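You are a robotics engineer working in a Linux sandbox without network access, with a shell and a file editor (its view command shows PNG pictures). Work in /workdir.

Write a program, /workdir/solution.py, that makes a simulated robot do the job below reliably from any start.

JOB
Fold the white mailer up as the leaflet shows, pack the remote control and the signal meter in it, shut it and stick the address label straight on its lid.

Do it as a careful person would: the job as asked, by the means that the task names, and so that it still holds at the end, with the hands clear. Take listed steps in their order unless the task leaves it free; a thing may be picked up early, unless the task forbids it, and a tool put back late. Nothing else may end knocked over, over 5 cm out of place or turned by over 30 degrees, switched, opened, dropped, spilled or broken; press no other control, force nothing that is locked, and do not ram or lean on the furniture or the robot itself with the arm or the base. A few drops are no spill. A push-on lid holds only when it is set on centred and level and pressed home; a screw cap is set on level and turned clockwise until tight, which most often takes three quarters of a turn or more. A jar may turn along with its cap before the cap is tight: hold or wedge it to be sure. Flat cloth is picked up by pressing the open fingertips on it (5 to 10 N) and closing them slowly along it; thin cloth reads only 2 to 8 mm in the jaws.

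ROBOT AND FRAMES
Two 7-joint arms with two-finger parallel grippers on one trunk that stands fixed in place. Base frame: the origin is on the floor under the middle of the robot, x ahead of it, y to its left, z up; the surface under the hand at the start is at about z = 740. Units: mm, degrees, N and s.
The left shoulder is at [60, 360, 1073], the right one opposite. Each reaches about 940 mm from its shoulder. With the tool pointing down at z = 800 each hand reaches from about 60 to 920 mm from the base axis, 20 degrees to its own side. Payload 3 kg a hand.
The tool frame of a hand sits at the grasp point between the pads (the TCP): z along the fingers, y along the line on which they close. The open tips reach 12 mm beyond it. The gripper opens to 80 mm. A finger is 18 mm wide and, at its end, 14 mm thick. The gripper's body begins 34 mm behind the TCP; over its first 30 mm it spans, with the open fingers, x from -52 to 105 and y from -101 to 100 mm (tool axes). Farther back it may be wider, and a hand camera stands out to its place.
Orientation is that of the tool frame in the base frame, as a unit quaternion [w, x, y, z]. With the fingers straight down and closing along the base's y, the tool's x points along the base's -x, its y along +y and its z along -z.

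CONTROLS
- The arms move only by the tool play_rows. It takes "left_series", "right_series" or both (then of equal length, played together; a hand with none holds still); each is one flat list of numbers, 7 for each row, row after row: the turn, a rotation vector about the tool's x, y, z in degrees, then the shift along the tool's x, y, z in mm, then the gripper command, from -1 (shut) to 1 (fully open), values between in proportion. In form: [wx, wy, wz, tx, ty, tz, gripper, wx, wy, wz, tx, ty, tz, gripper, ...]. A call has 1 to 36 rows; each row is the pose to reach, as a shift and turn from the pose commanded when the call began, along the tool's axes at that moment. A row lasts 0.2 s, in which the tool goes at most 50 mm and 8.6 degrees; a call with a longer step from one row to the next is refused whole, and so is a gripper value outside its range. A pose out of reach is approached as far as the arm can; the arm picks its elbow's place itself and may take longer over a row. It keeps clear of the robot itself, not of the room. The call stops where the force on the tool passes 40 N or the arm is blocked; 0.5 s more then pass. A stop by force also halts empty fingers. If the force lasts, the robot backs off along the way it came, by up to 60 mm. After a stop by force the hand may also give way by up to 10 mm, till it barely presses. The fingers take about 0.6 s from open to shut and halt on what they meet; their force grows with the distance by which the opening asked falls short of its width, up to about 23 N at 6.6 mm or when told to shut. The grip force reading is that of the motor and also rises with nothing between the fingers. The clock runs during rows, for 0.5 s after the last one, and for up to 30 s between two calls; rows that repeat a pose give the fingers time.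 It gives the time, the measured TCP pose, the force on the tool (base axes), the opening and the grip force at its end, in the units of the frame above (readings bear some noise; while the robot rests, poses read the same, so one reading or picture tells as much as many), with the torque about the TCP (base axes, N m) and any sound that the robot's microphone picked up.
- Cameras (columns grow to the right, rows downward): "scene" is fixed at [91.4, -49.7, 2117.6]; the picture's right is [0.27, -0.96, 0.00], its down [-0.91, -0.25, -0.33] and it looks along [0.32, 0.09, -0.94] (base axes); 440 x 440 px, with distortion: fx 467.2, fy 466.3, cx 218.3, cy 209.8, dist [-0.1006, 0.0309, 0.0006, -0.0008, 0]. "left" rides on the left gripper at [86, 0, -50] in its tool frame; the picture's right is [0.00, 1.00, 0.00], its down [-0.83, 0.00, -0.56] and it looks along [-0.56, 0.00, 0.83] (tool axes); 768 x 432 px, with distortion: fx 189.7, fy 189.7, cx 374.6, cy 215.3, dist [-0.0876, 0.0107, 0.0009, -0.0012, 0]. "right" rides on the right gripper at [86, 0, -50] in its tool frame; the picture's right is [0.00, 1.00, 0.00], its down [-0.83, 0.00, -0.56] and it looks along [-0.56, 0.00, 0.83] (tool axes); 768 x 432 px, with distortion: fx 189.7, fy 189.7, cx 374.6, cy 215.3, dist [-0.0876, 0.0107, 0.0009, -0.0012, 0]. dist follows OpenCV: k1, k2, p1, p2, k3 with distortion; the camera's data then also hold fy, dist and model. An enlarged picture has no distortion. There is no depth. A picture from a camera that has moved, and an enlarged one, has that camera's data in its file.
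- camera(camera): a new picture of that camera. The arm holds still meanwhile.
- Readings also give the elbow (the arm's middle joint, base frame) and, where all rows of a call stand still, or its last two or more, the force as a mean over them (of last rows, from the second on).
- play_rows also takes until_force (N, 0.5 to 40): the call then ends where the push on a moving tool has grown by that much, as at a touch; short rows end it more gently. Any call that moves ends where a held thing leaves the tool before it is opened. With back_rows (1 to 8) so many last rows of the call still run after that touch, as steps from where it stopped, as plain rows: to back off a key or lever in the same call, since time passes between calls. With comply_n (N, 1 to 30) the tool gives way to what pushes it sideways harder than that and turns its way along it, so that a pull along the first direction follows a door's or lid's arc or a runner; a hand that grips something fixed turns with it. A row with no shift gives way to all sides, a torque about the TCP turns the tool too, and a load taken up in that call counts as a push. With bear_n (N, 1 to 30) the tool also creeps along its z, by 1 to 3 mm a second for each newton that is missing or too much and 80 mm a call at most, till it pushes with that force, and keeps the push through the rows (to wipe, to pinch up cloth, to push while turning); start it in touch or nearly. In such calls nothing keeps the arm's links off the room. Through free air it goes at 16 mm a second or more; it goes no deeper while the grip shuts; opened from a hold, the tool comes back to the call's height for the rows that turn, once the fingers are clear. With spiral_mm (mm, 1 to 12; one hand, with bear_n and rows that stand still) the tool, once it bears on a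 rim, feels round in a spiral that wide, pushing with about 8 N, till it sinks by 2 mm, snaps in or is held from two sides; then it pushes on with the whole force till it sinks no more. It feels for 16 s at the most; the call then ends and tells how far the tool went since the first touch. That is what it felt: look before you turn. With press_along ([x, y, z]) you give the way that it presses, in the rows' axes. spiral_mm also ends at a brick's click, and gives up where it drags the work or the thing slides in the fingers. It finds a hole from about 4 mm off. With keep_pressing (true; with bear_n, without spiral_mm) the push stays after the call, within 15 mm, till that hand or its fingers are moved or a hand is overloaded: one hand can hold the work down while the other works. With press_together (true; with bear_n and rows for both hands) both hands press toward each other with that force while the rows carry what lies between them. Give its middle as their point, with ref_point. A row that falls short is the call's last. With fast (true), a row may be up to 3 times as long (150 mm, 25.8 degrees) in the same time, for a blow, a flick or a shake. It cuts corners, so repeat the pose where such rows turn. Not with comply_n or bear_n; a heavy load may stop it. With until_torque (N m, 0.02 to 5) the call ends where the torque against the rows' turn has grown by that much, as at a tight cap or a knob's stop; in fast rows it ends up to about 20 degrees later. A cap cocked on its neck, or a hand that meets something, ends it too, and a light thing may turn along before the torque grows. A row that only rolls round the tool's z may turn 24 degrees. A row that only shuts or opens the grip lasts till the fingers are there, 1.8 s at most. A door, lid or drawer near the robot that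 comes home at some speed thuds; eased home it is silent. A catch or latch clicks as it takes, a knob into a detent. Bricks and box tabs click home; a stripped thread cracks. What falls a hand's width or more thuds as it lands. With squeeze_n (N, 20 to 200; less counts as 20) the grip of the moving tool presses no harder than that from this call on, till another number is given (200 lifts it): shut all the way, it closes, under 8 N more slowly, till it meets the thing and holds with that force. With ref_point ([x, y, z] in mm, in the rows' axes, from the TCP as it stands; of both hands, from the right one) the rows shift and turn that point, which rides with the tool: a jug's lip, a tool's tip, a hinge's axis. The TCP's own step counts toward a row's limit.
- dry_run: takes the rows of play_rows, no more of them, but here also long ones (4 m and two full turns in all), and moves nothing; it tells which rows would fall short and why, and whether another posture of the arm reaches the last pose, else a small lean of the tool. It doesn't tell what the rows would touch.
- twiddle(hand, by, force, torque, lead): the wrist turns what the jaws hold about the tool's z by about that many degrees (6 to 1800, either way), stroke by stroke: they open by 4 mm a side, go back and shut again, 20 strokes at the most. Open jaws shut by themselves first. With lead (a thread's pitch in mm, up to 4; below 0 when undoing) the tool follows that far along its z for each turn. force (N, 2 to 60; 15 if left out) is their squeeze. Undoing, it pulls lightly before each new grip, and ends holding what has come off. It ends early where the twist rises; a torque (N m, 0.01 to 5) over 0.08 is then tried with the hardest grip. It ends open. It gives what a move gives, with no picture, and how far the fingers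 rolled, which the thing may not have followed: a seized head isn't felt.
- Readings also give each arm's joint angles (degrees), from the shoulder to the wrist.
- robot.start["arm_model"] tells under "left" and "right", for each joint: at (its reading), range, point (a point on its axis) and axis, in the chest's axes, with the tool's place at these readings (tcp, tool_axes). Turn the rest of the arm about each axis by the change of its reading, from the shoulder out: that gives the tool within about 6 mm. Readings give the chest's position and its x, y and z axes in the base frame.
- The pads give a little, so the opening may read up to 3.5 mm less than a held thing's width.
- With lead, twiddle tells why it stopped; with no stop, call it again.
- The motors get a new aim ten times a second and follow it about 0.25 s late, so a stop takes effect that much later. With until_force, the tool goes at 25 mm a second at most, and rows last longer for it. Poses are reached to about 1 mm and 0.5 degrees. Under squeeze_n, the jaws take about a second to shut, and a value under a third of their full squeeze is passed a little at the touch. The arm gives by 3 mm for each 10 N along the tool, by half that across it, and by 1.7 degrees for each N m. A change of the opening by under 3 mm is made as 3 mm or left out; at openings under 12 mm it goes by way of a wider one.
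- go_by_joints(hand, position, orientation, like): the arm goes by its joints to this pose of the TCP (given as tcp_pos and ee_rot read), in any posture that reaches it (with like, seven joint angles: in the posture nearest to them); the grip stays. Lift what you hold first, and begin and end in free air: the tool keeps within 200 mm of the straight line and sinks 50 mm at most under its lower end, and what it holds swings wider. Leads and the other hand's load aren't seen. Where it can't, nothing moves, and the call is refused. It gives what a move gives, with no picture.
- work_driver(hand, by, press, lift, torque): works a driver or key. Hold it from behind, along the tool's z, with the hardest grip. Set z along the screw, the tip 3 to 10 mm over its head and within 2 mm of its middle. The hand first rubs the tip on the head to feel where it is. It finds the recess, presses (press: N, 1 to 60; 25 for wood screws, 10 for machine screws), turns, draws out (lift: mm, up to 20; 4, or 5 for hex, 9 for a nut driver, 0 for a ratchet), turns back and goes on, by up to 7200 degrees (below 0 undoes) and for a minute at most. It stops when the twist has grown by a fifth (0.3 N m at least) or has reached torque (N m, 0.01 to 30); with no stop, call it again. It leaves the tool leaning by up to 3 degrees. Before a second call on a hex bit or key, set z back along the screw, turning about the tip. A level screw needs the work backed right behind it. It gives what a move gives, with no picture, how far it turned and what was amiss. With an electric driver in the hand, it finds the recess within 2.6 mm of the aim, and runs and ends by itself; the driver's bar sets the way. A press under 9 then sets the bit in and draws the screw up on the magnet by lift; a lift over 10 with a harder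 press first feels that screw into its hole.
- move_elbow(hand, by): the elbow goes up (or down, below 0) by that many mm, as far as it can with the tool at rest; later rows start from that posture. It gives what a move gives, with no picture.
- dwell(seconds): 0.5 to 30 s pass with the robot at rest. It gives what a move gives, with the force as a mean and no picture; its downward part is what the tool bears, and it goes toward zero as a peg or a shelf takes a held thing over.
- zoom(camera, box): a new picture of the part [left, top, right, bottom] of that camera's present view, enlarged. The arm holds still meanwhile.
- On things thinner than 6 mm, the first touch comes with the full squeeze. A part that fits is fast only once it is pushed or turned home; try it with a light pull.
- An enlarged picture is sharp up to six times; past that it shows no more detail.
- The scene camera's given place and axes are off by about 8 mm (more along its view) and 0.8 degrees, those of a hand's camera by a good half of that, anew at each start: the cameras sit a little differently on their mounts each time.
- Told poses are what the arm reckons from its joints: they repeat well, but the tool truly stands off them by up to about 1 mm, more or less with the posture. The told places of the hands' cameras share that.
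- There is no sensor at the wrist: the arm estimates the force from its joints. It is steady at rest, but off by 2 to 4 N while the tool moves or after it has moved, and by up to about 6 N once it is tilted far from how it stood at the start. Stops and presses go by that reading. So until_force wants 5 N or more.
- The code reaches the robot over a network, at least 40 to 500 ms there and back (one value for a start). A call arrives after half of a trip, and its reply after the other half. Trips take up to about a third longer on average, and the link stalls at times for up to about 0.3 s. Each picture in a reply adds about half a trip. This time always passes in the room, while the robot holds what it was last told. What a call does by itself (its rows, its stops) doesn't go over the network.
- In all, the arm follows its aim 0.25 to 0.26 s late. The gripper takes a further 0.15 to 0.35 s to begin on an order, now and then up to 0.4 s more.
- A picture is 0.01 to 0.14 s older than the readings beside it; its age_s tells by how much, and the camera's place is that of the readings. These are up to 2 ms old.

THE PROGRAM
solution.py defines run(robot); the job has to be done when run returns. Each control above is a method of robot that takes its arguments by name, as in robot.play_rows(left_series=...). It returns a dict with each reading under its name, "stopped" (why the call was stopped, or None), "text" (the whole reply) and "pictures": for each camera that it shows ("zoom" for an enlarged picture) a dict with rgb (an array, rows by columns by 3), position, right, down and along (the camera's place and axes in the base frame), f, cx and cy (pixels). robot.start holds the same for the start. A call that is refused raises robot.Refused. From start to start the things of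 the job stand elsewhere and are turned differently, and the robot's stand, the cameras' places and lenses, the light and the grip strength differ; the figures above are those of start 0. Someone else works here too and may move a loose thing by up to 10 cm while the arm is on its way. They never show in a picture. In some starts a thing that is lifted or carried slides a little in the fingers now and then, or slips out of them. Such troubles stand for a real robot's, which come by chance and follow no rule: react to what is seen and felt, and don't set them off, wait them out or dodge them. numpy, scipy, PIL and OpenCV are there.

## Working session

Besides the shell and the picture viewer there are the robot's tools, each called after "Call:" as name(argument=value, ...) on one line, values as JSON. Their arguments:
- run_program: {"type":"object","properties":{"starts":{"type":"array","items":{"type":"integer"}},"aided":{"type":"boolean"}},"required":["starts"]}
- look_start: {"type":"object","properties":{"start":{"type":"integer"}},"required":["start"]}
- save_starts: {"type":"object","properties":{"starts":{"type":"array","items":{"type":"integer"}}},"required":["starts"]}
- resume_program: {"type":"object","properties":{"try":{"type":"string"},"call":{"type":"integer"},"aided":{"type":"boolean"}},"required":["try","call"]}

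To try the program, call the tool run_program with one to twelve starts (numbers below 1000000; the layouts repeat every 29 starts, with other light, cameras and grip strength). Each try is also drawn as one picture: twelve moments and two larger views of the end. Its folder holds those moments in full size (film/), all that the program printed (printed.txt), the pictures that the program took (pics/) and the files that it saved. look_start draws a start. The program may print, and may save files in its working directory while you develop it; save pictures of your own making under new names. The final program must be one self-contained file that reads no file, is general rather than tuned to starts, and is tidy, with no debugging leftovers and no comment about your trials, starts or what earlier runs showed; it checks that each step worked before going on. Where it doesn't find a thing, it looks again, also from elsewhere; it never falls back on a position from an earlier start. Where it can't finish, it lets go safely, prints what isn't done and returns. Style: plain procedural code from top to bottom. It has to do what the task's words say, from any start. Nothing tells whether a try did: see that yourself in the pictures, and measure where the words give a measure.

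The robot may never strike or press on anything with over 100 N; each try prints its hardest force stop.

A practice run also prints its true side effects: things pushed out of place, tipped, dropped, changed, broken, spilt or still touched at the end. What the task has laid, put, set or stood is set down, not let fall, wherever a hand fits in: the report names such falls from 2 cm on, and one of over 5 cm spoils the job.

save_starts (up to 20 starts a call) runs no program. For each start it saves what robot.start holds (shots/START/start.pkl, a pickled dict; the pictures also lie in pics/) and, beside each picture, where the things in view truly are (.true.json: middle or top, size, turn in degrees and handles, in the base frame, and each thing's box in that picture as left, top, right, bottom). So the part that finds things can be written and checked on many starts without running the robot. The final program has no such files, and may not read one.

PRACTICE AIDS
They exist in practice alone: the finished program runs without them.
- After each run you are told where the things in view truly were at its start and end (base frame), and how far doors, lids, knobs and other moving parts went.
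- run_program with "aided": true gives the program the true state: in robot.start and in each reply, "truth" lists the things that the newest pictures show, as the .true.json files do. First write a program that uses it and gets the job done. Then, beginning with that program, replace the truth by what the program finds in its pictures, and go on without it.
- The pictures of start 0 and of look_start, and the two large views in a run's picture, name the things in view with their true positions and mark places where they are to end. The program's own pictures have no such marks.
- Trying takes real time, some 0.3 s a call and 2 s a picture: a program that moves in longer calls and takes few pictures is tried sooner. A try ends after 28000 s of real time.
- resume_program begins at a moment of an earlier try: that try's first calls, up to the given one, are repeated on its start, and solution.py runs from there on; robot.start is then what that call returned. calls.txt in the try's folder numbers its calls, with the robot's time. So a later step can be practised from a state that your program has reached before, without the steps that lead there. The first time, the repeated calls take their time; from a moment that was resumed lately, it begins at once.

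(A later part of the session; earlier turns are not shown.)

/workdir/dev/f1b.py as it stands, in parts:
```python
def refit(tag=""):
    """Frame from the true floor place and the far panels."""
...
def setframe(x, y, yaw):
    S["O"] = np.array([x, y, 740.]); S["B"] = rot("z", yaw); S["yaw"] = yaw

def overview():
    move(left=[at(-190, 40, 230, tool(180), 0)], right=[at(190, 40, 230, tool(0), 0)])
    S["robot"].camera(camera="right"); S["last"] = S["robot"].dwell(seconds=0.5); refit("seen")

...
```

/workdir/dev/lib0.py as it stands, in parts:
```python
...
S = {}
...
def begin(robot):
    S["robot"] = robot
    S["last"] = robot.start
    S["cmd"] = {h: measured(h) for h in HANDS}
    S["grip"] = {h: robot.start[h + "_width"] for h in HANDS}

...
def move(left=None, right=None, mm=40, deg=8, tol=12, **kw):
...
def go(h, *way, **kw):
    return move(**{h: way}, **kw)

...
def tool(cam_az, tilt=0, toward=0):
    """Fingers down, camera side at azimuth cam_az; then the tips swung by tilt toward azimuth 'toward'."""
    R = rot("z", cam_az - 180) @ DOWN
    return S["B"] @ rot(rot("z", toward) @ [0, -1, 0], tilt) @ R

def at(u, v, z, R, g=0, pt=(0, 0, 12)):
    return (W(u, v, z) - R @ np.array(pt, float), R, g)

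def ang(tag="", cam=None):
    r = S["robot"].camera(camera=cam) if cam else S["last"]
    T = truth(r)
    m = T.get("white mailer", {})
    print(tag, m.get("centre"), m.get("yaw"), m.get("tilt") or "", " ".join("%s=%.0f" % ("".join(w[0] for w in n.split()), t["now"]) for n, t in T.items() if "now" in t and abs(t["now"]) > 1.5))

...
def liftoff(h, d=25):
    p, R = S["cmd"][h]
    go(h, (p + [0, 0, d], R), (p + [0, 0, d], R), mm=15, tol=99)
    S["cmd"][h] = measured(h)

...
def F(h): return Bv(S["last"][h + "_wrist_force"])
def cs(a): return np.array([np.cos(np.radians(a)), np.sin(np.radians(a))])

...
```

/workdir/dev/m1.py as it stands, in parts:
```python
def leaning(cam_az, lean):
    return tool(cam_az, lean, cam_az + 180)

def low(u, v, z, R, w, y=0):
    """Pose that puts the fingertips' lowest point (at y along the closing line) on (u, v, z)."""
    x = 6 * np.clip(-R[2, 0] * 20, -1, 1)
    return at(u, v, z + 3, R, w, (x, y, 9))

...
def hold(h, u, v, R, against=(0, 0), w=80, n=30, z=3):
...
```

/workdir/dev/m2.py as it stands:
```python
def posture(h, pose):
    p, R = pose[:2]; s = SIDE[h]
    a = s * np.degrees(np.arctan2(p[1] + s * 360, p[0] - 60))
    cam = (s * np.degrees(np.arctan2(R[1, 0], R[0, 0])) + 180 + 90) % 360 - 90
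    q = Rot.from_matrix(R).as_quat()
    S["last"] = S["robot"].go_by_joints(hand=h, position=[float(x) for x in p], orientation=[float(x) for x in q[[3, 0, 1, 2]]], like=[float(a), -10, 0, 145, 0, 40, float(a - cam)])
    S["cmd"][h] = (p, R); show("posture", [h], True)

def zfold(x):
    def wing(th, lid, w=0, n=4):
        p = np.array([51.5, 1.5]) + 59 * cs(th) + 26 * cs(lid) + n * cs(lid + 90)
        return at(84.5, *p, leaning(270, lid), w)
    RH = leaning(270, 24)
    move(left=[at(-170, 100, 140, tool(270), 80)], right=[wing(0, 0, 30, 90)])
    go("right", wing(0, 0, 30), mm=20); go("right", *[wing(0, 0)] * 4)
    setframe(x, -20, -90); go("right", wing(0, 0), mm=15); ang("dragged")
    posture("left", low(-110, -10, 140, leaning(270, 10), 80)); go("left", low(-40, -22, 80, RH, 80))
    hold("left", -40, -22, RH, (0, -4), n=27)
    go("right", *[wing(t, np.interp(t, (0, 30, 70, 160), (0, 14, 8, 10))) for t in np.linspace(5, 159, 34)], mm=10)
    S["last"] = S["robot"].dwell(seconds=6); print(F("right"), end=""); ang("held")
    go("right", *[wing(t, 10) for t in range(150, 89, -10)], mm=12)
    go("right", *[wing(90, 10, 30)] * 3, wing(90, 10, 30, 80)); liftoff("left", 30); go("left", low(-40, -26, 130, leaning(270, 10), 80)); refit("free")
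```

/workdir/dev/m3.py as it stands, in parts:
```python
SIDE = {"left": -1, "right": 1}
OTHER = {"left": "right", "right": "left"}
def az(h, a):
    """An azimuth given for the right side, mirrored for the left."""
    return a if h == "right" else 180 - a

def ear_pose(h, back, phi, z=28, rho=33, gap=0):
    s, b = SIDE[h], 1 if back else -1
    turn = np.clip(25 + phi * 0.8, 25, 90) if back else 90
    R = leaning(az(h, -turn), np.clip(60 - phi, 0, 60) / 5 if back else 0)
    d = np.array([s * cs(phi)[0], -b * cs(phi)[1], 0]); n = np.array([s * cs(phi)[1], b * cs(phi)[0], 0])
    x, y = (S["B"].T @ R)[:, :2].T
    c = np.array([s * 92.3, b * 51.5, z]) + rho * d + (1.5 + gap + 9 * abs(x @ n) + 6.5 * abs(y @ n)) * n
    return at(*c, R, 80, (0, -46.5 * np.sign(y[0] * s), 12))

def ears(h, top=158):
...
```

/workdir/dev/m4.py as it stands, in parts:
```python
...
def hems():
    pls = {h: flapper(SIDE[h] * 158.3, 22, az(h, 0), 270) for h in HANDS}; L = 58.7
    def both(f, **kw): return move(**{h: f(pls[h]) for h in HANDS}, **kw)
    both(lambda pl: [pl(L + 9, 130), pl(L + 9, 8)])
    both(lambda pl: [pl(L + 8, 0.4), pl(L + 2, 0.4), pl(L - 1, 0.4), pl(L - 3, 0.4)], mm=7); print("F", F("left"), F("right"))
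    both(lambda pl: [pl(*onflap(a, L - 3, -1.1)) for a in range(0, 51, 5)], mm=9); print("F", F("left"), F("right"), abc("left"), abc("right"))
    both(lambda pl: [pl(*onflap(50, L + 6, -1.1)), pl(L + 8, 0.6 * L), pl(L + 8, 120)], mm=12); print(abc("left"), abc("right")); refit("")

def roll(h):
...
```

View /workdir/runs/043_start1/film.png

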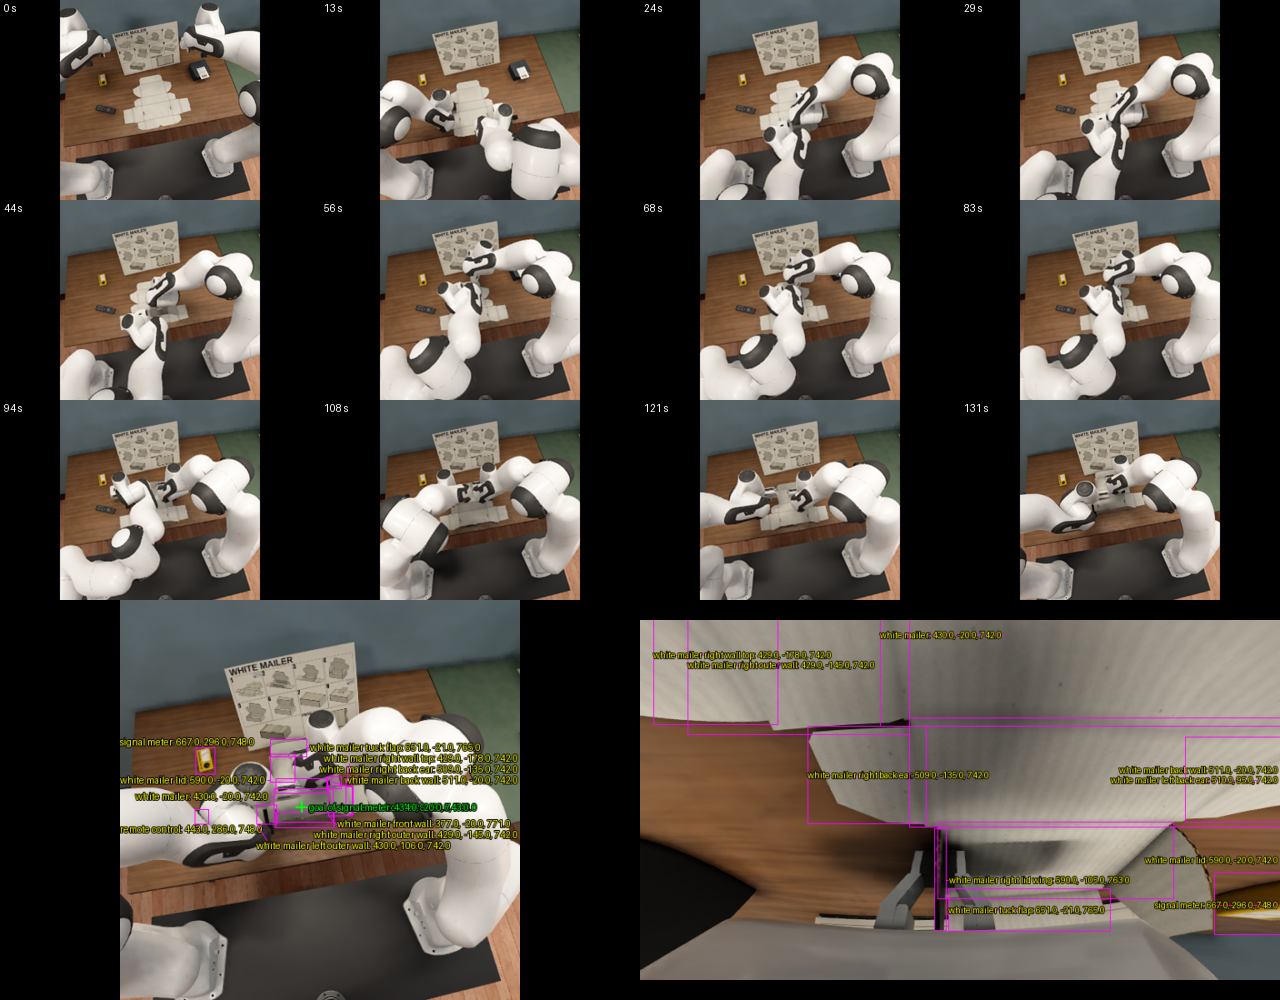

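```bash
cd /workdir; tail -20 runs/043_start1/printed.txt; cat dev/vis0.py; ls shots/1 shots/1/pics
```

```text
push 7.4 ov 4.4
F [-0.7  7.2  0.3]
lifted [334.0, -21.0, 741.0] -90.0  tf=48 fw=88
rest [334.0, -21.0, 742.0] -90.0  tf=19 fw=88
F [-0.2  3.   1.7]
held [334.0, -21.0, 741.0] -90.0  tf=112 fw=88
rest [334.0, -21.0, 741.0] -90.0  tf=65 fw=88
 [334.0, -21.0, 742.0] -90.0  tf=65 fw=88 lfe=-17
F [-9.8  1.   1.5] [10.4 -0.4  1.7]
F [-8.2 -0.2  5.3] [ 9.4 -1.7  3.7]
lifted [334.0, -20.0, 742.0] -90.0  rlw=43 llw=44 tf=65
rest [334.0, -20.0, 742.0] -90.0  llw=17 rlw=17 tf=65
F [-1.  -0.1  1.6] [ 0.7 -1.   2.2]
held [331.0, -20.0, 742.0] -90.0  rlw=152 llw=150 tf=65
rest [330.0, -21.0, 742.0] -90.0  rlw=89 llw=88 tf=65
dragged [430.0, -20.0, 742.0] -90.0  rlw=90 tf=65 lfe=-17
posture l t=130 tip [-110.4   -4.   141.4] err [-0.3 -0.4  0.3] re 0.4 F [0.4 1.3 1.3] w 80.0 [ 22   1  14 151 -18  21  52]
NOTE {'left hand out of reach, approached as far as the arm can': 'row 1 (row 1: the arm would meet the other arm; short by 18.0 mm and 3.0 degrees)'}
OFF l t=131 tip [-100.5   -4.9  132.8] err [-60.5  12.8  50.8] re 12.1 F [-0.4  0.9  1.3] w 80.0 [ 23   3  14 151 -25  18  60]
OFF r t=131 tip [ 84.5 136.2   6. ] err [ 0.  -0.4  0.5] re 0.4 F [-0.8 -1.  -0.6] w 2.8 [ 35  35  -7 121  11  24  19]
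import numpy as np, cv2, json, pickle, glob
def project(pic, P):
    d = np.asarray(P, float) - pic["position"]
    z = d @ np.asarray(pic["along"])
    zz = np.where(z > 1, z, 1.)
    x, y = d @ np.asarray(pic["right"]) / zz, d @ np.asarray(pic["down"]) / zz
    ok = (z > 1)
    if "dist" in pic:
        k1, k2, p1, p2, k3 = pic["dist"]
        r2 = x * x + y * y
        ok &= r2 < 9
        s = 1 + r2 * (k1 + r2 * (k2 + r2 * k3))
        x, y = x * s + 2 * p1 * x * y + p2 * (r2 + 2 * x * x), y * s + p1 * (r2 + 2 * y * y) + 2 * p2 * x * y
    u, v = pic["cx"] + pic["f"] * x, pic["cy"] + pic.get("fy", pic["f"]) * y
    return np.stack([np.where(ok, u, -1e4), np.where(ok, v, -1e4)], -1)
def warp(pic, P):
    uv = project(pic, P).astype(np.float32)
    return cv2.remap(pic["rgb"], uv[..., 0], uv[..., 1], cv2.INTER_LINEAR)
def loadpic(path):
    p = json.load(open(path.replace(".png", ".json")))
    p = {k: (np.array(v) if isinstance(v, list) else v) for k, v in p.items()}
    p["rgb"] = cv2.imread(path)[..., ::-1].copy()
    return p
def start_truth(s):
    T = {}
    for f in glob.glob(f'/workdir/shots/{s}/pics/*.true.json'):
        for t in json.load(open(f))['things']: T[t['name']] = t
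    return T
shots/1:
pics
start.pkl

shots/1/pics:
000_left.json
000_left.png
000_left.true.json
000_right.json
000_right.png
000_right.true.json
000_scene.json
000_scene.png
000_scene.true.json
```

```bash
cd /workdir; ls runs/043_start1/film runs/041_start1/film; python3 -c "
import pickle,json
s=pickle.load(open('shots/1/start.pkl','rb'))
print(s.keys()); print(json.dumps(s['arm_model'],default=lambda a:a.tolist())[:2500])
"
```

```text
runs/041_start1/film:
00_114s.png
01_114s.png
02_121s.png
03_121s.png
04_128s.png
05_128s.png
06_135s.png
07_135s.png
08_147s.png
09_147s.png
10_152s.png
11_152s.png

runs/043_start1/film:
00_0s.png
01_13s.png
02_24s.png
03_29s.png
04_44s.png
05_56s.png
06_68s.png
07_83s.png
08_94s.png
09_108s.png
10_121s.png
11_131s.png
dict_keys(['stopped', 'text', 'clock', 'left_tcp_pos', 'left_ee_rot', 'left_wrist_force', 'left_wrist_torque', 'left_width', 'left_finger_force', 'left_joint angles', 'left_elbow', 'right_tcp_pos', 'right_ee_rot', 'right_wrist_force', 'right_wrist_torque', 'right_width', 'right_finger_force', 'right_joint angles', 'right_elbow', 'chest position', 'chest axes', 'pictures', 'arm_model'])
{"left": {"at": [8.13, 6.12, 4.12, 111.27, -0.48, 62.67, 12.44], "range": [[-164.0, 164.0], [-99.0, 99.0], [-164.0, 164.0], [6.0, 174.0], [-164.0, 164.0], [-33.0, 179.0], [-209.0, 119.0]], "point": [[60.0, 360.0, 0.0], [60.0, 360.0, 0.0], [93.3, 355.2, 314.2], [173.5, 337.8, 305.4], [543.7, 256.8, 202.2], [543.7, 256.8, 202.2], [629.5, 237.9, 95.1]], "axis": [[0.0, 0.0, -1.0], [0.1414, 0.99, 0.0], [-0.1055, 0.0151, -0.9943], [0.2116, 0.9773, -0.0076], [-0.8672, 0.1914, 0.4597], [0.2154, 0.9765, -0.0002], [0.0007, 0.0001, 1.0]], "slides": [false, false, false, false, false, false, false], "tcp": [629.5, 237.9, -4.9], "tool_axes": [[-1.0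, 0.0, 0.0007], [0.0, 1.0, -0.0001], [-0.0007, -0.0001, -1.0]]}, "right": {"at": [4.14, 3.99, -0.35, 121.5, 0.01, 54.47, 3.67], "range": [[-164.0, 164.0], [-99.0, 99.0], [-164.0, 164.0], [6.0, 174.0], [-164.0, 164.0], [-33.0, 179.0], [-209.0, 119.0]], "point": [[60.0, -360.0, 0.0], [60.0, -360.0, 0.0], [81.9, -358.4, 315.2], [164.0, -353.0, 309.5], [523.8, -329.2, 153.8], [523.8, -329.2, 153.8], [611.7, -323.5, 46.8]], "axis": [[0.0, 0.0, 1.0], [-0.0721, 0.9974, 0.0], [0.0693, 0.005, 0.9976], [-0.066, 0.9978, -0.0004], [0.8125, 0.0535, -0.5805], [-0.0659, 0.9978, -0.0002], [0.0008, -0.0002, -1.0]], "slides": [false, false, false, false, false, false, false], "tcp": [611.8, -323.5, -53.2], "tool_axes": [[-1.0, -0.0018, -0.0008], [-0.0018, 1.0, -0.0002], [0.0008, -0.0002, -1.0]]}}
```

```bash
cd /workdir; python3 -c "
import cv2
a=cv2.imread('runs/043_start1/film/11_131s.png'); b=cv2.imread('runs/041_start1/film/04_128s.png')
print(a.shape)
import numpy as np
cv2.imwrite('/tmp/a.png', np.hstack([cv2.resize(x[100:340,80:360],None,fx=2.5,fy=2.5,interpolation=cv2.INTER_CUBIC) for x in (a,b)]))
"
```

```text
(400, 640, 3)
```

View /tmp/a.png

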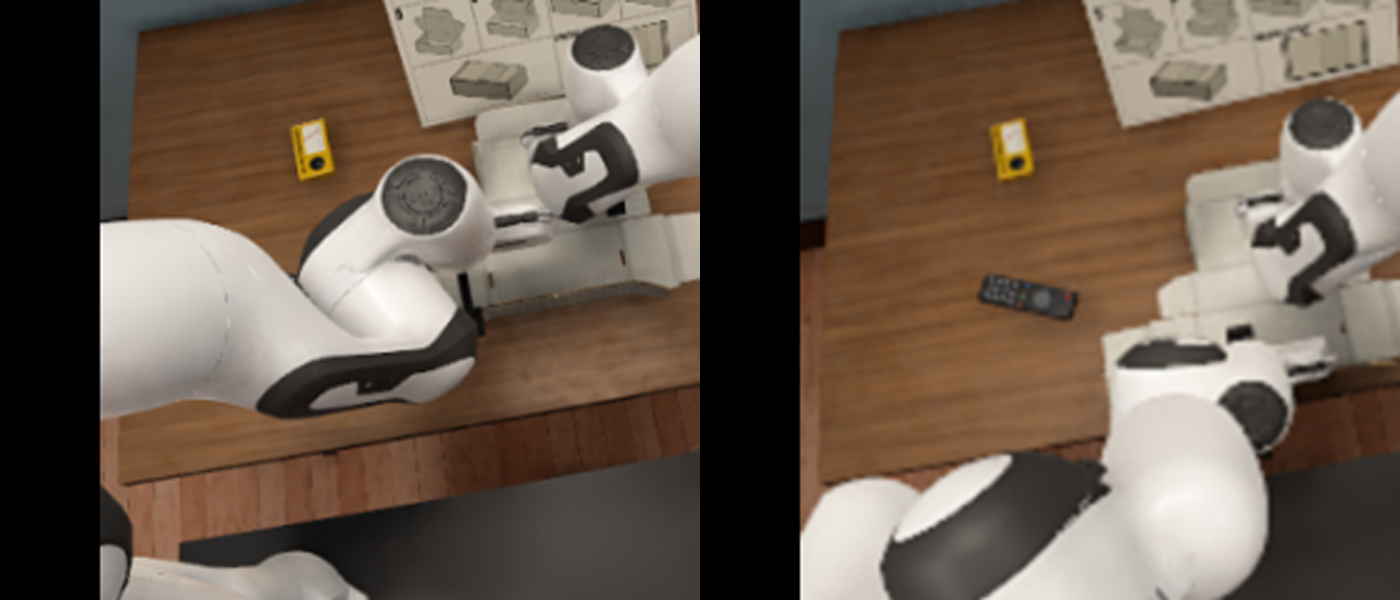

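```bash
cd /workdir; python3 - <<'E'
s=open('dev/m2.py').read()
s=s.replace('''    posture("left", low(-110, -10, 140, leaning(270, 10), 80)); go("left", low(-40, -22, 80, RH, 80))
''','''    zfold2()

def zfold2():
    def wing(th, lid, w=0, n=4):
        p = np.array([51.5, 1.5]) + 59 * cs(th) + 26 * cs(lid) + n * cs(lid + 90)
        return at(84.5, *p, leaning(270, lid), w)
    RH = leaning(270, 24)
    posture("left", low(-150, -10, 140, leaning(270, 10), 80)); go("left", low(-150, -22, 30, RH, 80), low(-40, -22, 30, RH, 80))
''')
s=s.replace('''go("left", low(-40, -26, 130, leaning(270, 10), 80)); refit("free")''','''go("left", low(-40, -26, 130, RH, 80)); refit("free")''')
open('dev/m2.py','w').write(s)
E
cat > dev/t.py <<'E'

def run(robot):
    begin(robot); setframe(430, -20, -90); S["grip"]["right"] = 0; zfold2()
    ears("right"); refit(); ears("left"); ang("end", "left"); S["last"] = robot.dwell(seconds=0.5); refit()
E
cat > mk.sh <<'E'
cd /workdir; cat dev/lib0.py dev/f1b.py dev/m1.py dev/m2.py dev/m3.py dev/m4.py dev/t.py > solution.py
E
sh mk.sh
```

```text
(no output)
```

Call:
resume_program(try="043_start1", call=55, aided=true)

```text
start 1: the program ran to its end; ended at 189 s after 23 calls; force stops 1, the hardest at 42 N; side effects: mailer right front ear is still touched; picture: runs/044_start1/film.png
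truly, at the start (base frame, mm): white mailer middle [376.0, -50.0, 741.0], turned -88.0 degrees; remote control middle [443.0, 286.0, 748.0], turned -112.0 degrees; white mailer inside top [380.0, -50.0, 743.0], turned -88.0 degrees; signal meter middle [667.0, 296.0, 748.0], turned -174.0 degrees; address label middle [560.0, -399.0, 815.0], turned -82.0 degrees; label feeder middle [601.0, -393.0, 777.0], turned -82.0 degrees; white mailer right lid wing middle [540.0, -151.0, 741.0], turned to 0.0 degrees (shut 90.0, open 0.0); white mailer right back ear middle [459.0, -162.0, 741.0], turned to 0.0 degrees (shut 90.0, open 0.0); leaflet middle [790.0, -65.0, 873.0], turned -85.0 degrees; white mailer right inner wall middle [381.0, -240.0, 741.0], turned to -0.0 degrees (shut 90.0, open 0.0); white mailer right wall top middle [380.0, -208.0, 741.0], turned to -0.0 degrees (shut 90.0, open 0.0); white mailer left lid wing middle [534.0, 61.0, 741.0], turned to 0.0 degrees (shut 90.0, open 0.0); white mailer right outer wall middle [380.0, -175.0, 741.0], turned to -0.0 degrees (shut 90.0, open 0.0); white mailer tuck flap middle [612.0, -43.0, 741.0], turned to -0.0 degrees (shut 90.0, open 0.0); white mailer lid middle [537.0, -45.0, 741.0], turned to -0.0 degrees (shut 90.0, open 0.0); white mailer left back ear middle [453.0, 67.0, 741.0], turned to 0.0 degrees (shut 90.0, open 0.0)
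truly, at the end (base frame, mm): white mailer middle [450.0, -16.0, 742.0], turned -84.0 degrees; remote control middle [443.0, 286.0, 748.0], turned -112.0 degrees; white mailer inside top [454.0, -15.0, 743.0], turned -84.0 degrees; signal meter middle [667.0, 296.0, 748.0], turned -174.0 degrees; address label middle [560.0, -399.0, 815.0], turned -82.0 degrees; white mailer left inner wall middle [430.0, 173.0, 741.0], turned to 0.3 degrees (shut 90.0, open 0.0); white mailer left wall top middle [434.0, 142.0, 742.0], turned to -0.3 degrees (shut 90.0, open 0.0); white mailer right front ear middle [415.0, -135.0, 769.0], turned to 4.3 degrees (shut 90.0, open 0.0); white mailer left outer wall middle [437.0, 109.0, 742.0], turned to 0.0 degrees (shut 90.0, open 0.0); white mailer right wall top middle [467.0, -173.0, 742.0], turned to 1.0 degrees (shut 90.0, open 0.0); white mailer right inner wall middle [470.0, -205.0, 743.0], turned to 1.2 degrees (shut 90.0, open 0.0); white mailer right outer wall middle [463.0, -141.0, 742.0], turned to 0.1 degrees (shut 90.0, open 0.0); white mailer left front ear middle [383.0, 92.0, 770.0], turned to -16.8 degrees (shut 90.0, open 0.0); white mailer left back ear middle [504.0, 103.0, 767.0], turned to -24.8 degrees (shut 90.0, open 0.0); white mailer right back ear middle [495.0, -105.0, 773.0], turned to 88.4 degrees (shut 90.0, open 0.0); white mailer left lid wing middle [553.0, 81.0, 823.0], turned to 87.8 degrees (shut 90.0, open 0.0)
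truly, parts that move: white mailer right lid wing turns from 90 (shut) to 0 (open) degrees: 0 at the start, 0 to 152 on the way, 89.1 at the end; white mailer right back ear turns from 90 (shut) to 0 (open) degrees: 0 at the start, -51.1 to 151.1 on the way, 88.4 at the end; white mailer right inner wall turns from 90 (shut) to 0 (open) degrees: -0 at the start, -0 to 1.2 on the way, 1.2 at the end; white mailer right wall top turns from 90 (shut) to 0 (open) degrees: -0 at the start, -0 to 1 on the way, 1 at the end; white mailer left lid wing turns from 90 (shut) to 0 (open) degrees: 0 at the start, 0 to 150.1 on the way, 87.8 at the end; white mailer right outer wall turns from 90 (shut) to 0 (open) degrees: -0 at the start, -0 to 0.9 on the way, 0.1 at the end; white mailer tuck flap turns from 90 (shut) to 0 (open) degrees: -0 at the start, -0 to 112.4 on the way, 65 at the end; white mailer lid turns from 90 (shut) to 0 (open) degrees: -0 at the start, -140 to -0 on the way, -76.1 at the end
posture l t=130 tip [-150.1   -3.8  140.7] err [-0.1 -0.2 -0.4] re 0.2 F [0.4 0.5 1.9] w 80.0 [ 39  -2  -7 156 -17  19  47]
hold [-5.2 -1.  25.8] [-1.6 -3.7 24.9] [-40.3 -15.2   6.3]
[ 3.1 -4.7 18.6]held [430.0, -20.0, 741.0] -91.0  rlw=90 rbe=-51 fw=80 bw=153 l=-140 lfe=-17 lbe=-51 llw=88
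free [430.0, -20.0, 741.0] -90.0  rlw=89 fw=80 rbe=-27 l=-76 lfe=-17 bw=83 tf=65 llw=88 lbe=-27
hold [-3.3 -5.9 29.7] [ 0.2 -1.9 30.4] [-179.5   -0.1    2.8]
[ 0.6 -2.3  0.1]held [430.0, -20.0, 742.0] -91.0  rbe=151 rfe=-17 lfe=-17 lbe=-27 rlw=89
rest [430.0, -20.0, 742.0] -90.0  lfe=-17 lbe=-27 rbe=88 rlw=89 rfe=-17
STOPPED: stopped in row 13 (left hand): the force on the tool passed its limit 
 l t=189 tip [-182.2    1.1    3.1] err [-2.6  1.3  0.3] re 1.6 F [-0.6 -0.9  6.5] w 64.0 
 r t=189 tip [166.6 -24.5  30.8] err [0. 0. 0.] re 0.0 F [-0.7 -2.1  0.7] w 79.9
```

View /workdir/runs/044_start1/film.png

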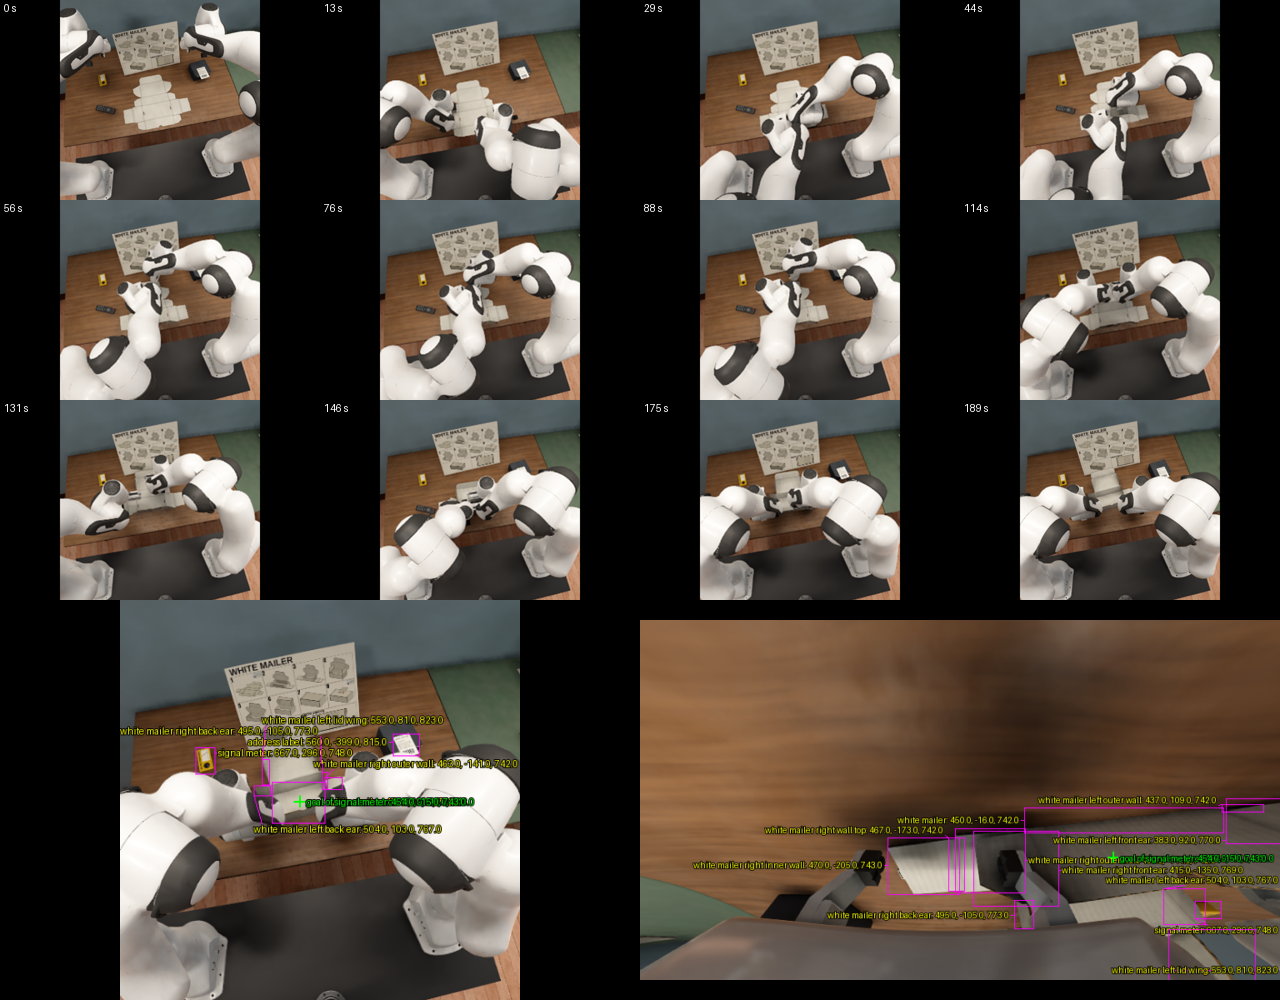

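```bash
cd /workdir; tail -24 runs/044_start1/calls.txt
```

```text
55 125.2 s play_rows
56 130.5 s go_by_joints
57 133.5 s play_rows
58 134.2 s play_rows
59 135.5 s play_rows
60 137.2 s play_rows
61 138.4 s play_rows
62 145.8 s play_rows
63 152.3 s dwell
64 154.3 s play_rows
65 156.4 s play_rows
66 157.5 s play_rows
67 158.7 s play_rows
68 162.3 s play_rows
69 163.2 s play_rows
70 164.4 s play_rows
71 166.1 s play_rows
72 167.3 s play_rows
73 170.3 s play_rows
74 174.8 s play_rows
75 181.4 s dwell
76 184.2 s play_rows
77 186.2 s play_rows
78 189.2 s play_rows
```

```bash
cd /workdir; cat > dev/t.py <<'E'

def run(robot):
    begin(robot); setframe(430, -20, -90); h = "right"
    robot.camera(camera="right")
    for a in (-15, -8, 0, 8, 16, 24, 32, 45):
        go(h, ear_pose(h, False, a), ear_pose(h, False, a)); print(a, F(h), F("left"), np.round(S["last"]["left_wrist_torque"], 2).tolist(), end=" "); ang()
        if a in (-15, 16): robot.camera(camera="right")
E
sh mk.sh
```

```text
(no output)
```

Call:
resume_program(try="044_start1", call=77, aided=true)

```text
start 1: the program ran to its end; ended at 194 s after 11 calls; force stops 0; side effects: mailer right front ear is still touched; mailer left inner is still touched; picture: runs/045_start1/film.png
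truly, at the start (base frame, mm): white mailer middle [376.0, -50.0, 741.0], turned -88.0 degrees; remote control middle [443.0, 286.0, 748.0], turned -112.0 degrees; white mailer inside top [380.0, -50.0, 743.0], turned -88.0 degrees; signal meter middle [667.0, 296.0, 748.0], turned -174.0 degrees; address label middle [560.0, -399.0, 815.0], turned -82.0 degrees; label feeder middle [601.0, -393.0, 777.0], turned -82.0 degrees; white mailer right lid wing middle [540.0, -151.0, 741.0], turned to 0.0 degrees (shut 90.0, open 0.0); white mailer right back ear middle [459.0, -162.0, 741.0], turned to 0.0 degrees (shut 90.0, open 0.0); leaflet middle [790.0, -65.0, 873.0], turned -85.0 degrees; white mailer right inner wall middle [381.0, -240.0, 741.0], turned to -0.0 degrees (shut 90.0, open 0.0); white mailer right wall top middle [380.0, -208.0, 741.0], turned to -0.0 degrees (shut 90.0, open 0.0); white mailer left lid wing middle [534.0, 61.0, 741.0], turned to 0.0 degrees (shut 90.0, open 0.0); white mailer right outer wall middle [380.0, -175.0, 741.0], turned to -0.0 degrees (shut 90.0, open 0.0); white mailer tuck flap middle [612.0, -43.0, 741.0], turned to -0.0 degrees (shut 90.0, open 0.0); white mailer lid middle [537.0, -45.0, 741.0], turned to -0.0 degrees (shut 90.0, open 0.0); white mailer left back ear middle [453.0, 67.0, 741.0], turned to 0.0 degrees (shut 90.0, open 0.0)
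truly, at the end (base frame, mm): white mailer middle [434.0, -20.0, 743.0], turned -89.0 degrees; remote control middle [443.0, 286.0, 748.0], turned -112.0 degrees; white mailer inside top [438.0, -20.0, 744.0], turned -89.0 degrees; signal meter middle [667.0, 296.0, 748.0], turned -174.0 degrees; address label middle [560.0, -399.0, 815.0], turned -82.0 degrees; white mailer left inner wall middle [432.0, 171.0, 741.0], turned to 0.4 degrees (shut 90.0, open 0.0); white mailer left wall top middle [432.0, 139.0, 741.0], turned to -0.2 degrees (shut 90.0, open 0.0); white mailer left outer wall middle [433.0, 106.0, 742.0], turned to 0.6 degrees (shut 90.0, open 0.0); white mailer right wall top middle [436.0, -178.0, 742.0], turned to 2.1 degrees (shut 90.0, open 0.0); white mailer right inner wall middle [436.0, -210.0, 742.0], turned to 0.4 degrees (shut 90.0, open 0.0); white mailer right front ear middle [398.0, -133.0, 770.0], turned to 23.5 degrees (shut 90.0, open 0.0); white mailer right outer wall middle [435.0, -145.0, 743.0], turned to -3.1 degrees (shut 90.0, open 0.0); white mailer left front ear middle [381.0, 94.0, 770.0], turned to -16.8 degrees (shut 90.0, open 0.0); white mailer left back ear middle [500.0, 94.0, 766.0], turned to -25.5 degrees (shut 90.0, open 0.0); white mailer right back ear middle [471.0, -112.0, 776.0], turned to 88.4 degrees (shut 90.0, open 0.0); white mailer left lid wing middle [548.0, 68.0, 821.0], turned to 87.9 degrees (shut 90.0, open 0.0)
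truly, parts that move: white mailer right lid wing turns from 90 (shut) to 0 (open) degrees: 0 at the start, 0 to 90.2 on the way, 89.1 at the end; white mailer right back ear turns from 90 (shut) to 0 (open) degrees: 0 at the start, -51.1 to 151.1 on the way, 88.4 at the end; white mailer right inner wall turns from 90 (shut) to 0 (open) degrees: -0 at the start, -0 to 0.4 on the way, 0.4 at the end; white mailer right wall top turns from 90 (shut) to 0 (open) degrees: -0 at the start, -0 to 2.1 on the way, 2.1 at the end; white mailer left lid wing turns from 90 (shut) to 0 (open) degrees: 0 at the start, 0 to 88 on the way, 87.9 at the end; white mailer right outer wall turns from 90 (shut) to 0 (open) degrees: -0 at the start, -3.1 to 0.9 on the way, -3.1 at the end; white mailer tuck flap turns from 90 (shut) to 0 (open) degrees: -0 at the start, -0 to 65 on the way, 64.8 at the end; white mailer lid turns from 90 (shut) to 0 (open) degrees: -0 at the start, -140 to -0 on the way, -76.1 at the end
-15 [-1.2 -2.8 -0.5] [ 0.7 -1.5 30.2] [0.27, 0.32, 0.09]  [430.0, -20.0, 742.0] -90.0  rfe=-8 lfe=-17 lbe=-27 rbe=88 llw=88 fw=86
-8 [-1.5 -3.   0. ] [ 0.6 -1.6 30.5] [0.27, 0.31, 0.09]  [430.0, -20.0, 742.0] -90.0  rfe=-5 lfe=-17 lbe=-27 rbe=88 llw=88 fw=89
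0 [-2.4 -2.8  0.5] [ 0.7 -1.5 30.3] [0.27, 0.3, 0.1]  [430.0, -20.0, 742.0] -90.0  lfe=-17 lbe=-27 rbe=88 llw=88 fw=92
8 [-1.  -2.6 -0.7] [ 0.6 -1.7 30.5] [0.27, 0.29, 0.09]  [430.0, -20.0, 742.0] -90.0  rfe=6 lfe=-17 lbe=-27 rbe=88 llw=88 fw=94
16 [-0.8 -2.1  0.6] [ 0.7 -1.6 30.4] [0.28, 0.32, 0.14]  [430.0, -20.0, 742.0] -90.0  rfe=13 lfe=-17 lbe=-27 rbe=88 llw=88 fw=95
24 [-0.1 -4.  -1.2] [ 0.7 -1.6 30.5] [0.28, 0.3, 0.13]  [430.0, -20.0, 742.0] -90.0  rfe=19 lfe=-17 lbe=-27 rbe=88 llw=88 fw=97
32 [-2.6 -4.  -0.2] [ 1.  -1.3 30.2] [0.33, 0.3, 0.32]  [431.0, -20.0, 742.0] -90.0  rfe=23 lfe=-17 lbe=-27 rbe=88 llw=88 fw=98
45 [ 3.2 -6.   2.3] [ 0.4  0.1 30.3] [0.26, 0.41, 0.68]  [434.0, -20.0, 743.0] -89.0 1 rwt=2 rfe=24 row=-3 lfe=-17 lbe=-26 rbe=88 llw=88 fw=102
```

```bash
cd /workdir; python3 - <<'E'
s=open('dev/m3.py').read()
s=s[:s.index('def ear_pose')]
s+='''def ear_pose(h, back, phi, w=0, z=28, rho=36):
    s, b = SIDE[h], 1 if back else -1
    c, n = cs(phi)
    return at(s * (92.3 + rho * c), b * (51.5 - rho * n), z, tool(az(h, -phi if back else 180 + phi)), w)

def ears(h, top=158):
    o = OTHER[h]; s = SIDE[h]
    move(**{o: [at(-s * 200, 0, 130, tool(az(o, 0)), 64), low(-s * 180, 0, 40, tool(az(o, 0)), 64)], h: [at(s * 170, 0, 130, tool(270), 80)]})
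    hold(o, -s * 180, 0, tool(az(o, 0)), w=64, n=25)
    for back in (True, False):
        a0 = 5 if back else 12
        go(h, ear_pose(h, back, 90, 80, 110), ear_pose(h, back, a0, 80, 110), ear_pose(h, back, a0, 80))
        go(h, *[ear_pose(h, back, a0)] * 4); print(S["last"][h + "_width"], end=""); ang("pinched")
        go(h, *[ear_pose(h, back, a) for a in np.linspace(a0, top, 22)], mm=12)
        S["last"] = S["robot"].dwell(seconds=6); print(F(h), S["last"][h + "_width"], end=""); ang("held")
        go(h, *[ear_pose(h, back, a) for a in np.linspace(top, 90, 10)], *[ear_pose(h, back, 90, 30)] * 3, ear_pose(h, back, 90, 30, 110), mm=20); ang("rest")
    liftoff(o, 90)
'''
open('dev/m3.py','w').write(s)
E
cat > dev/t.py <<'E'

def run(robot):
    begin(robot); setframe(430, -20, -90); S["robot"].camera(camera="scene")
    ears("right"); refit(); ears("left"); overview()
E
sh mk.sh
```

```text
(no output)
```

Call:
resume_program(try="044_start1", call=67, aided=true)

```text
start 1: the program ran to its end; ended at 272 s after 36 calls; force stops 0; side effects: none; picture: runs/046_start1/film.png
truly, at the start (base frame, mm): white mailer middle [376.0, -50.0, 741.0], turned -88.0 degrees; remote control middle [443.0, 286.0, 748.0], turned -112.0 degrees; white mailer inside top [380.0, -50.0, 743.0], turned -88.0 degrees; signal meter middle [667.0, 296.0, 748.0], turned -174.0 degrees; address label middle [560.0, -399.0, 815.0], turned -82.0 degrees; label feeder middle [601.0, -393.0, 777.0], turned -82.0 degrees; white mailer right lid wing middle [540.0, -151.0, 741.0], turned to 0.0 degrees (shut 90.0, open 0.0); white mailer right back ear middle [459.0, -162.0, 741.0], turned to 0.0 degrees (shut 90.0, open 0.0); leaflet middle [790.0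, -65.0, 873.0], turned -85.0 degrees; white mailer right inner wall middle [381.0, -240.0, 741.0], turned to -0.0 degrees (shut 90.0, open 0.0); white mailer right wall top middle [380.0, -208.0, 741.0], turned to -0.0 degrees (shut 90.0, open 0.0); white mailer left lid wing middle [534.0, 61.0, 741.0], turned to 0.0 degrees (shut 90.0, open 0.0); white mailer right outer wall middle [380.0, -175.0, 741.0], turned to -0.0 degrees (shut 90.0, open 0.0); white mailer tuck flap middle [612.0, -43.0, 741.0], turned to -0.0 degrees (shut 90.0, open 0.0); white mailer lid middle [537.0, -45.0, 741.0], turned to -0.0 degrees (shut 90.0, open 0.0); white mailer left back ear middle [453.0, 67.0, 741.0], turned to 0.0 degrees (shut 90.0, open 0.0)
truly, at the end (base frame, mm): white mailer middle [430.0, -20.0, 742.0], turned -91.0 degrees; remote control middle [443.0, 286.0, 748.0], turned -112.0 degrees; white mailer inside top [434.0, -20.0, 743.0], turned -91.0 degrees; signal meter middle [667.0, 296.0, 748.0], turned -174.0 degrees; address label middle [560.0, -399.0, 815.0], turned -82.0 degrees; white mailer right lid wing middle [540.0, -113.0, 817.0], turned to 71.8 degrees (shut 90.0, open 0.0); white mailer left lid wing middle [542.0, 70.0, 817.0], turned to 70.6 degrees (shut 90.0, open 0.0); white mailer right back ear middle [462.0, -116.0, 772.0], turned to 83.3 degrees (shut 90.0, open 0.0); white mailer left back ear middle [464.0, 74.0, 772.0], turned to 83.5 degrees (shut 90.0, open 0.0); white mailer right front ear middle [398.0, -115.0, 771.0], turned to 83.5 degrees (shut 90.0, open 0.0); white mailer left inner wall middle [433.0, 170.0, 743.0], turned to 0.3 degrees (shut 90.0, open 0.0); white mailer left front ear middle [400.0, 75.0, 771.0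], turned to 83.1 degrees (shut 90.0, open 0.0); white mailer right inner wall middle [428.0, -210.0, 741.0], turned to 0.3 degrees (shut 90.0, open 0.0); white mailer left wall top middle [432.0, 138.0, 742.0], turned to 0.1 degrees (shut 90.0, open 0.0); white mailer right wall top middle [429.0, -178.0, 742.0], turned to -0.3 degrees (shut 90.0, open 0.0); white mailer left outer wall middle [432.0, 105.0, 742.0], turned to 0.8 degrees (shut 90.0, open 0.0)
truly, parts that move: white mailer right lid wing turns from 90 (shut) to 0 (open) degrees: 0 at the start, 0 to 90.2 on the way, 71.8 at the end; white mailer right back ear turns from 90 (shut) to 0 (open) degrees: 0 at the start, -51.1 to 141.7 on the way, 83.3 at the end; white mailer right inner wall turns from 90 (shut) to 0 (open) degrees: -0 at the start, -0 to 0.4 on the way, 0.3 at the end; white mailer right wall top turns from 90 (shut) to 0 (open) degrees: -0 at the start, -0.4 to -0 on the way, -0.3 at the end; white mailer left lid wing turns from 90 (shut) to 0 (open) degrees: 0 at the start, 0 to 88 on the way, 70.6 at the end; white mailer right outer wall turns from 90 (shut) to 0 (open) degrees: -0 at the start, -0.1 to 1.2 on the way, 0 at the end; white mailer tuck flap turns from 90 (shut) to 0 (open) degrees: -0 at the start, -0 to 65 on the way, 65 at the end; white mailer lid turns from 90 (shut) to 0 (open) degrees: -0 at the start, -140 to -0 on the way, -87.6 at the end
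hold [-3.9 -5.7 26.2] [-0.2  2.  23.5] [-180.     0.6    3. ]
2.8pinched [430.0, -20.0, 742.0] -90.0  rbe=4 rlw=89 lfe=-17 lbe=-27 rfe=-17 bw=90
[14.  -9.9 15.1] 8.2held [430.0, -20.0, 742.0] -91.0  rbe=142 bw=76 rlw=72 lfe=-17 lbe=-27 l=-88 fw=80
rest [430.0, -20.0, 742.0] -91.0  rbe=83 lfe=-17 lbe=-27 rlw=72 rfe=-17 bw=83 l=-87
2.8pinched [430.0, -20.0, 742.0] -91.0  rfe=13 rbe=83 lfe=-17 lbe=-27 fw=90 llw=88
[5.9 5.4 5.8] 7.4held [430.0, -20.0, 743.0] -90.0 1 liw=2 rfe=142 low=-5 fw=78 rbe=83 lfe=-17 lbe=-27 bw=82
rest [430.0, -20.0, 742.0] -90.0  lfe=-17 rfe=84 lbe=-27 rbe=83 rlw=72 fw=86 bw=82
 [430.0, -20.0, 742.0] -90.0  rfe=84 rbe=83 lfe=-17 lbe=-27 rlw=72 fw=86 bw=82
hold [ 2.3 -5.6 24.2] [ 0.8 -3.5 25.6] [180.3   0.    3.2]
2.8pinched [430.0, -20.0, 742.0] -90.0  lbe=5 llw=88 rbe=83 rfe=84 lfe=-17 bw=90
[-8.4 -5.6 13.1] 8.2held [431.0, -20.0, 741.0] -90.0  lbe=142 bw=77 llw=71 rfe=84 rbe=83 l=-88 fw=86 lfe=-17
rest [431.0, -20.0, 742.0] -90.0  lbe=84 rfe=84 rbe=83 llw=71 lfe=-17 bw=83 fw=86
2.8pinched [431.0, -20.0, 742.0] -90.0  lfe=12 lbe=84 rfe=84 rbe=83 fw=90 rlw=72
[-9.2  4.4 10.9] 7.4held [431.0, -20.0, 742.0] -91.0  lfe=141 fw=78 lbe=84 rbe=83 rfe=84 bw=83
rest [431.0, -20.0, 742.0] -91.0  rfe=84 lfe=83 rbe=83 lbe=84 llw=71 fw=86 bw=83
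seen [430.0, -20.0, 742.0] -91.0  rlw=72 llw=71 rbe=83 lbe=84 rfe=84 lfe=83
```

```bash
cd /workdir; tail -5 runs/046_start1/calls.txt; cat > dev/t.py <<'E'

def run(robot):
    begin(robot); setframe(430, -20, -91); S["robot"].camera(camera="scene")
    hems(); roll("right")
E
sh mk.sh
```

```text
99 265.9 s play_rows
100 267.9 s play_rows
101 270.8 s play_rows
102 270.9 s camera
103 272.0 s dwell
```

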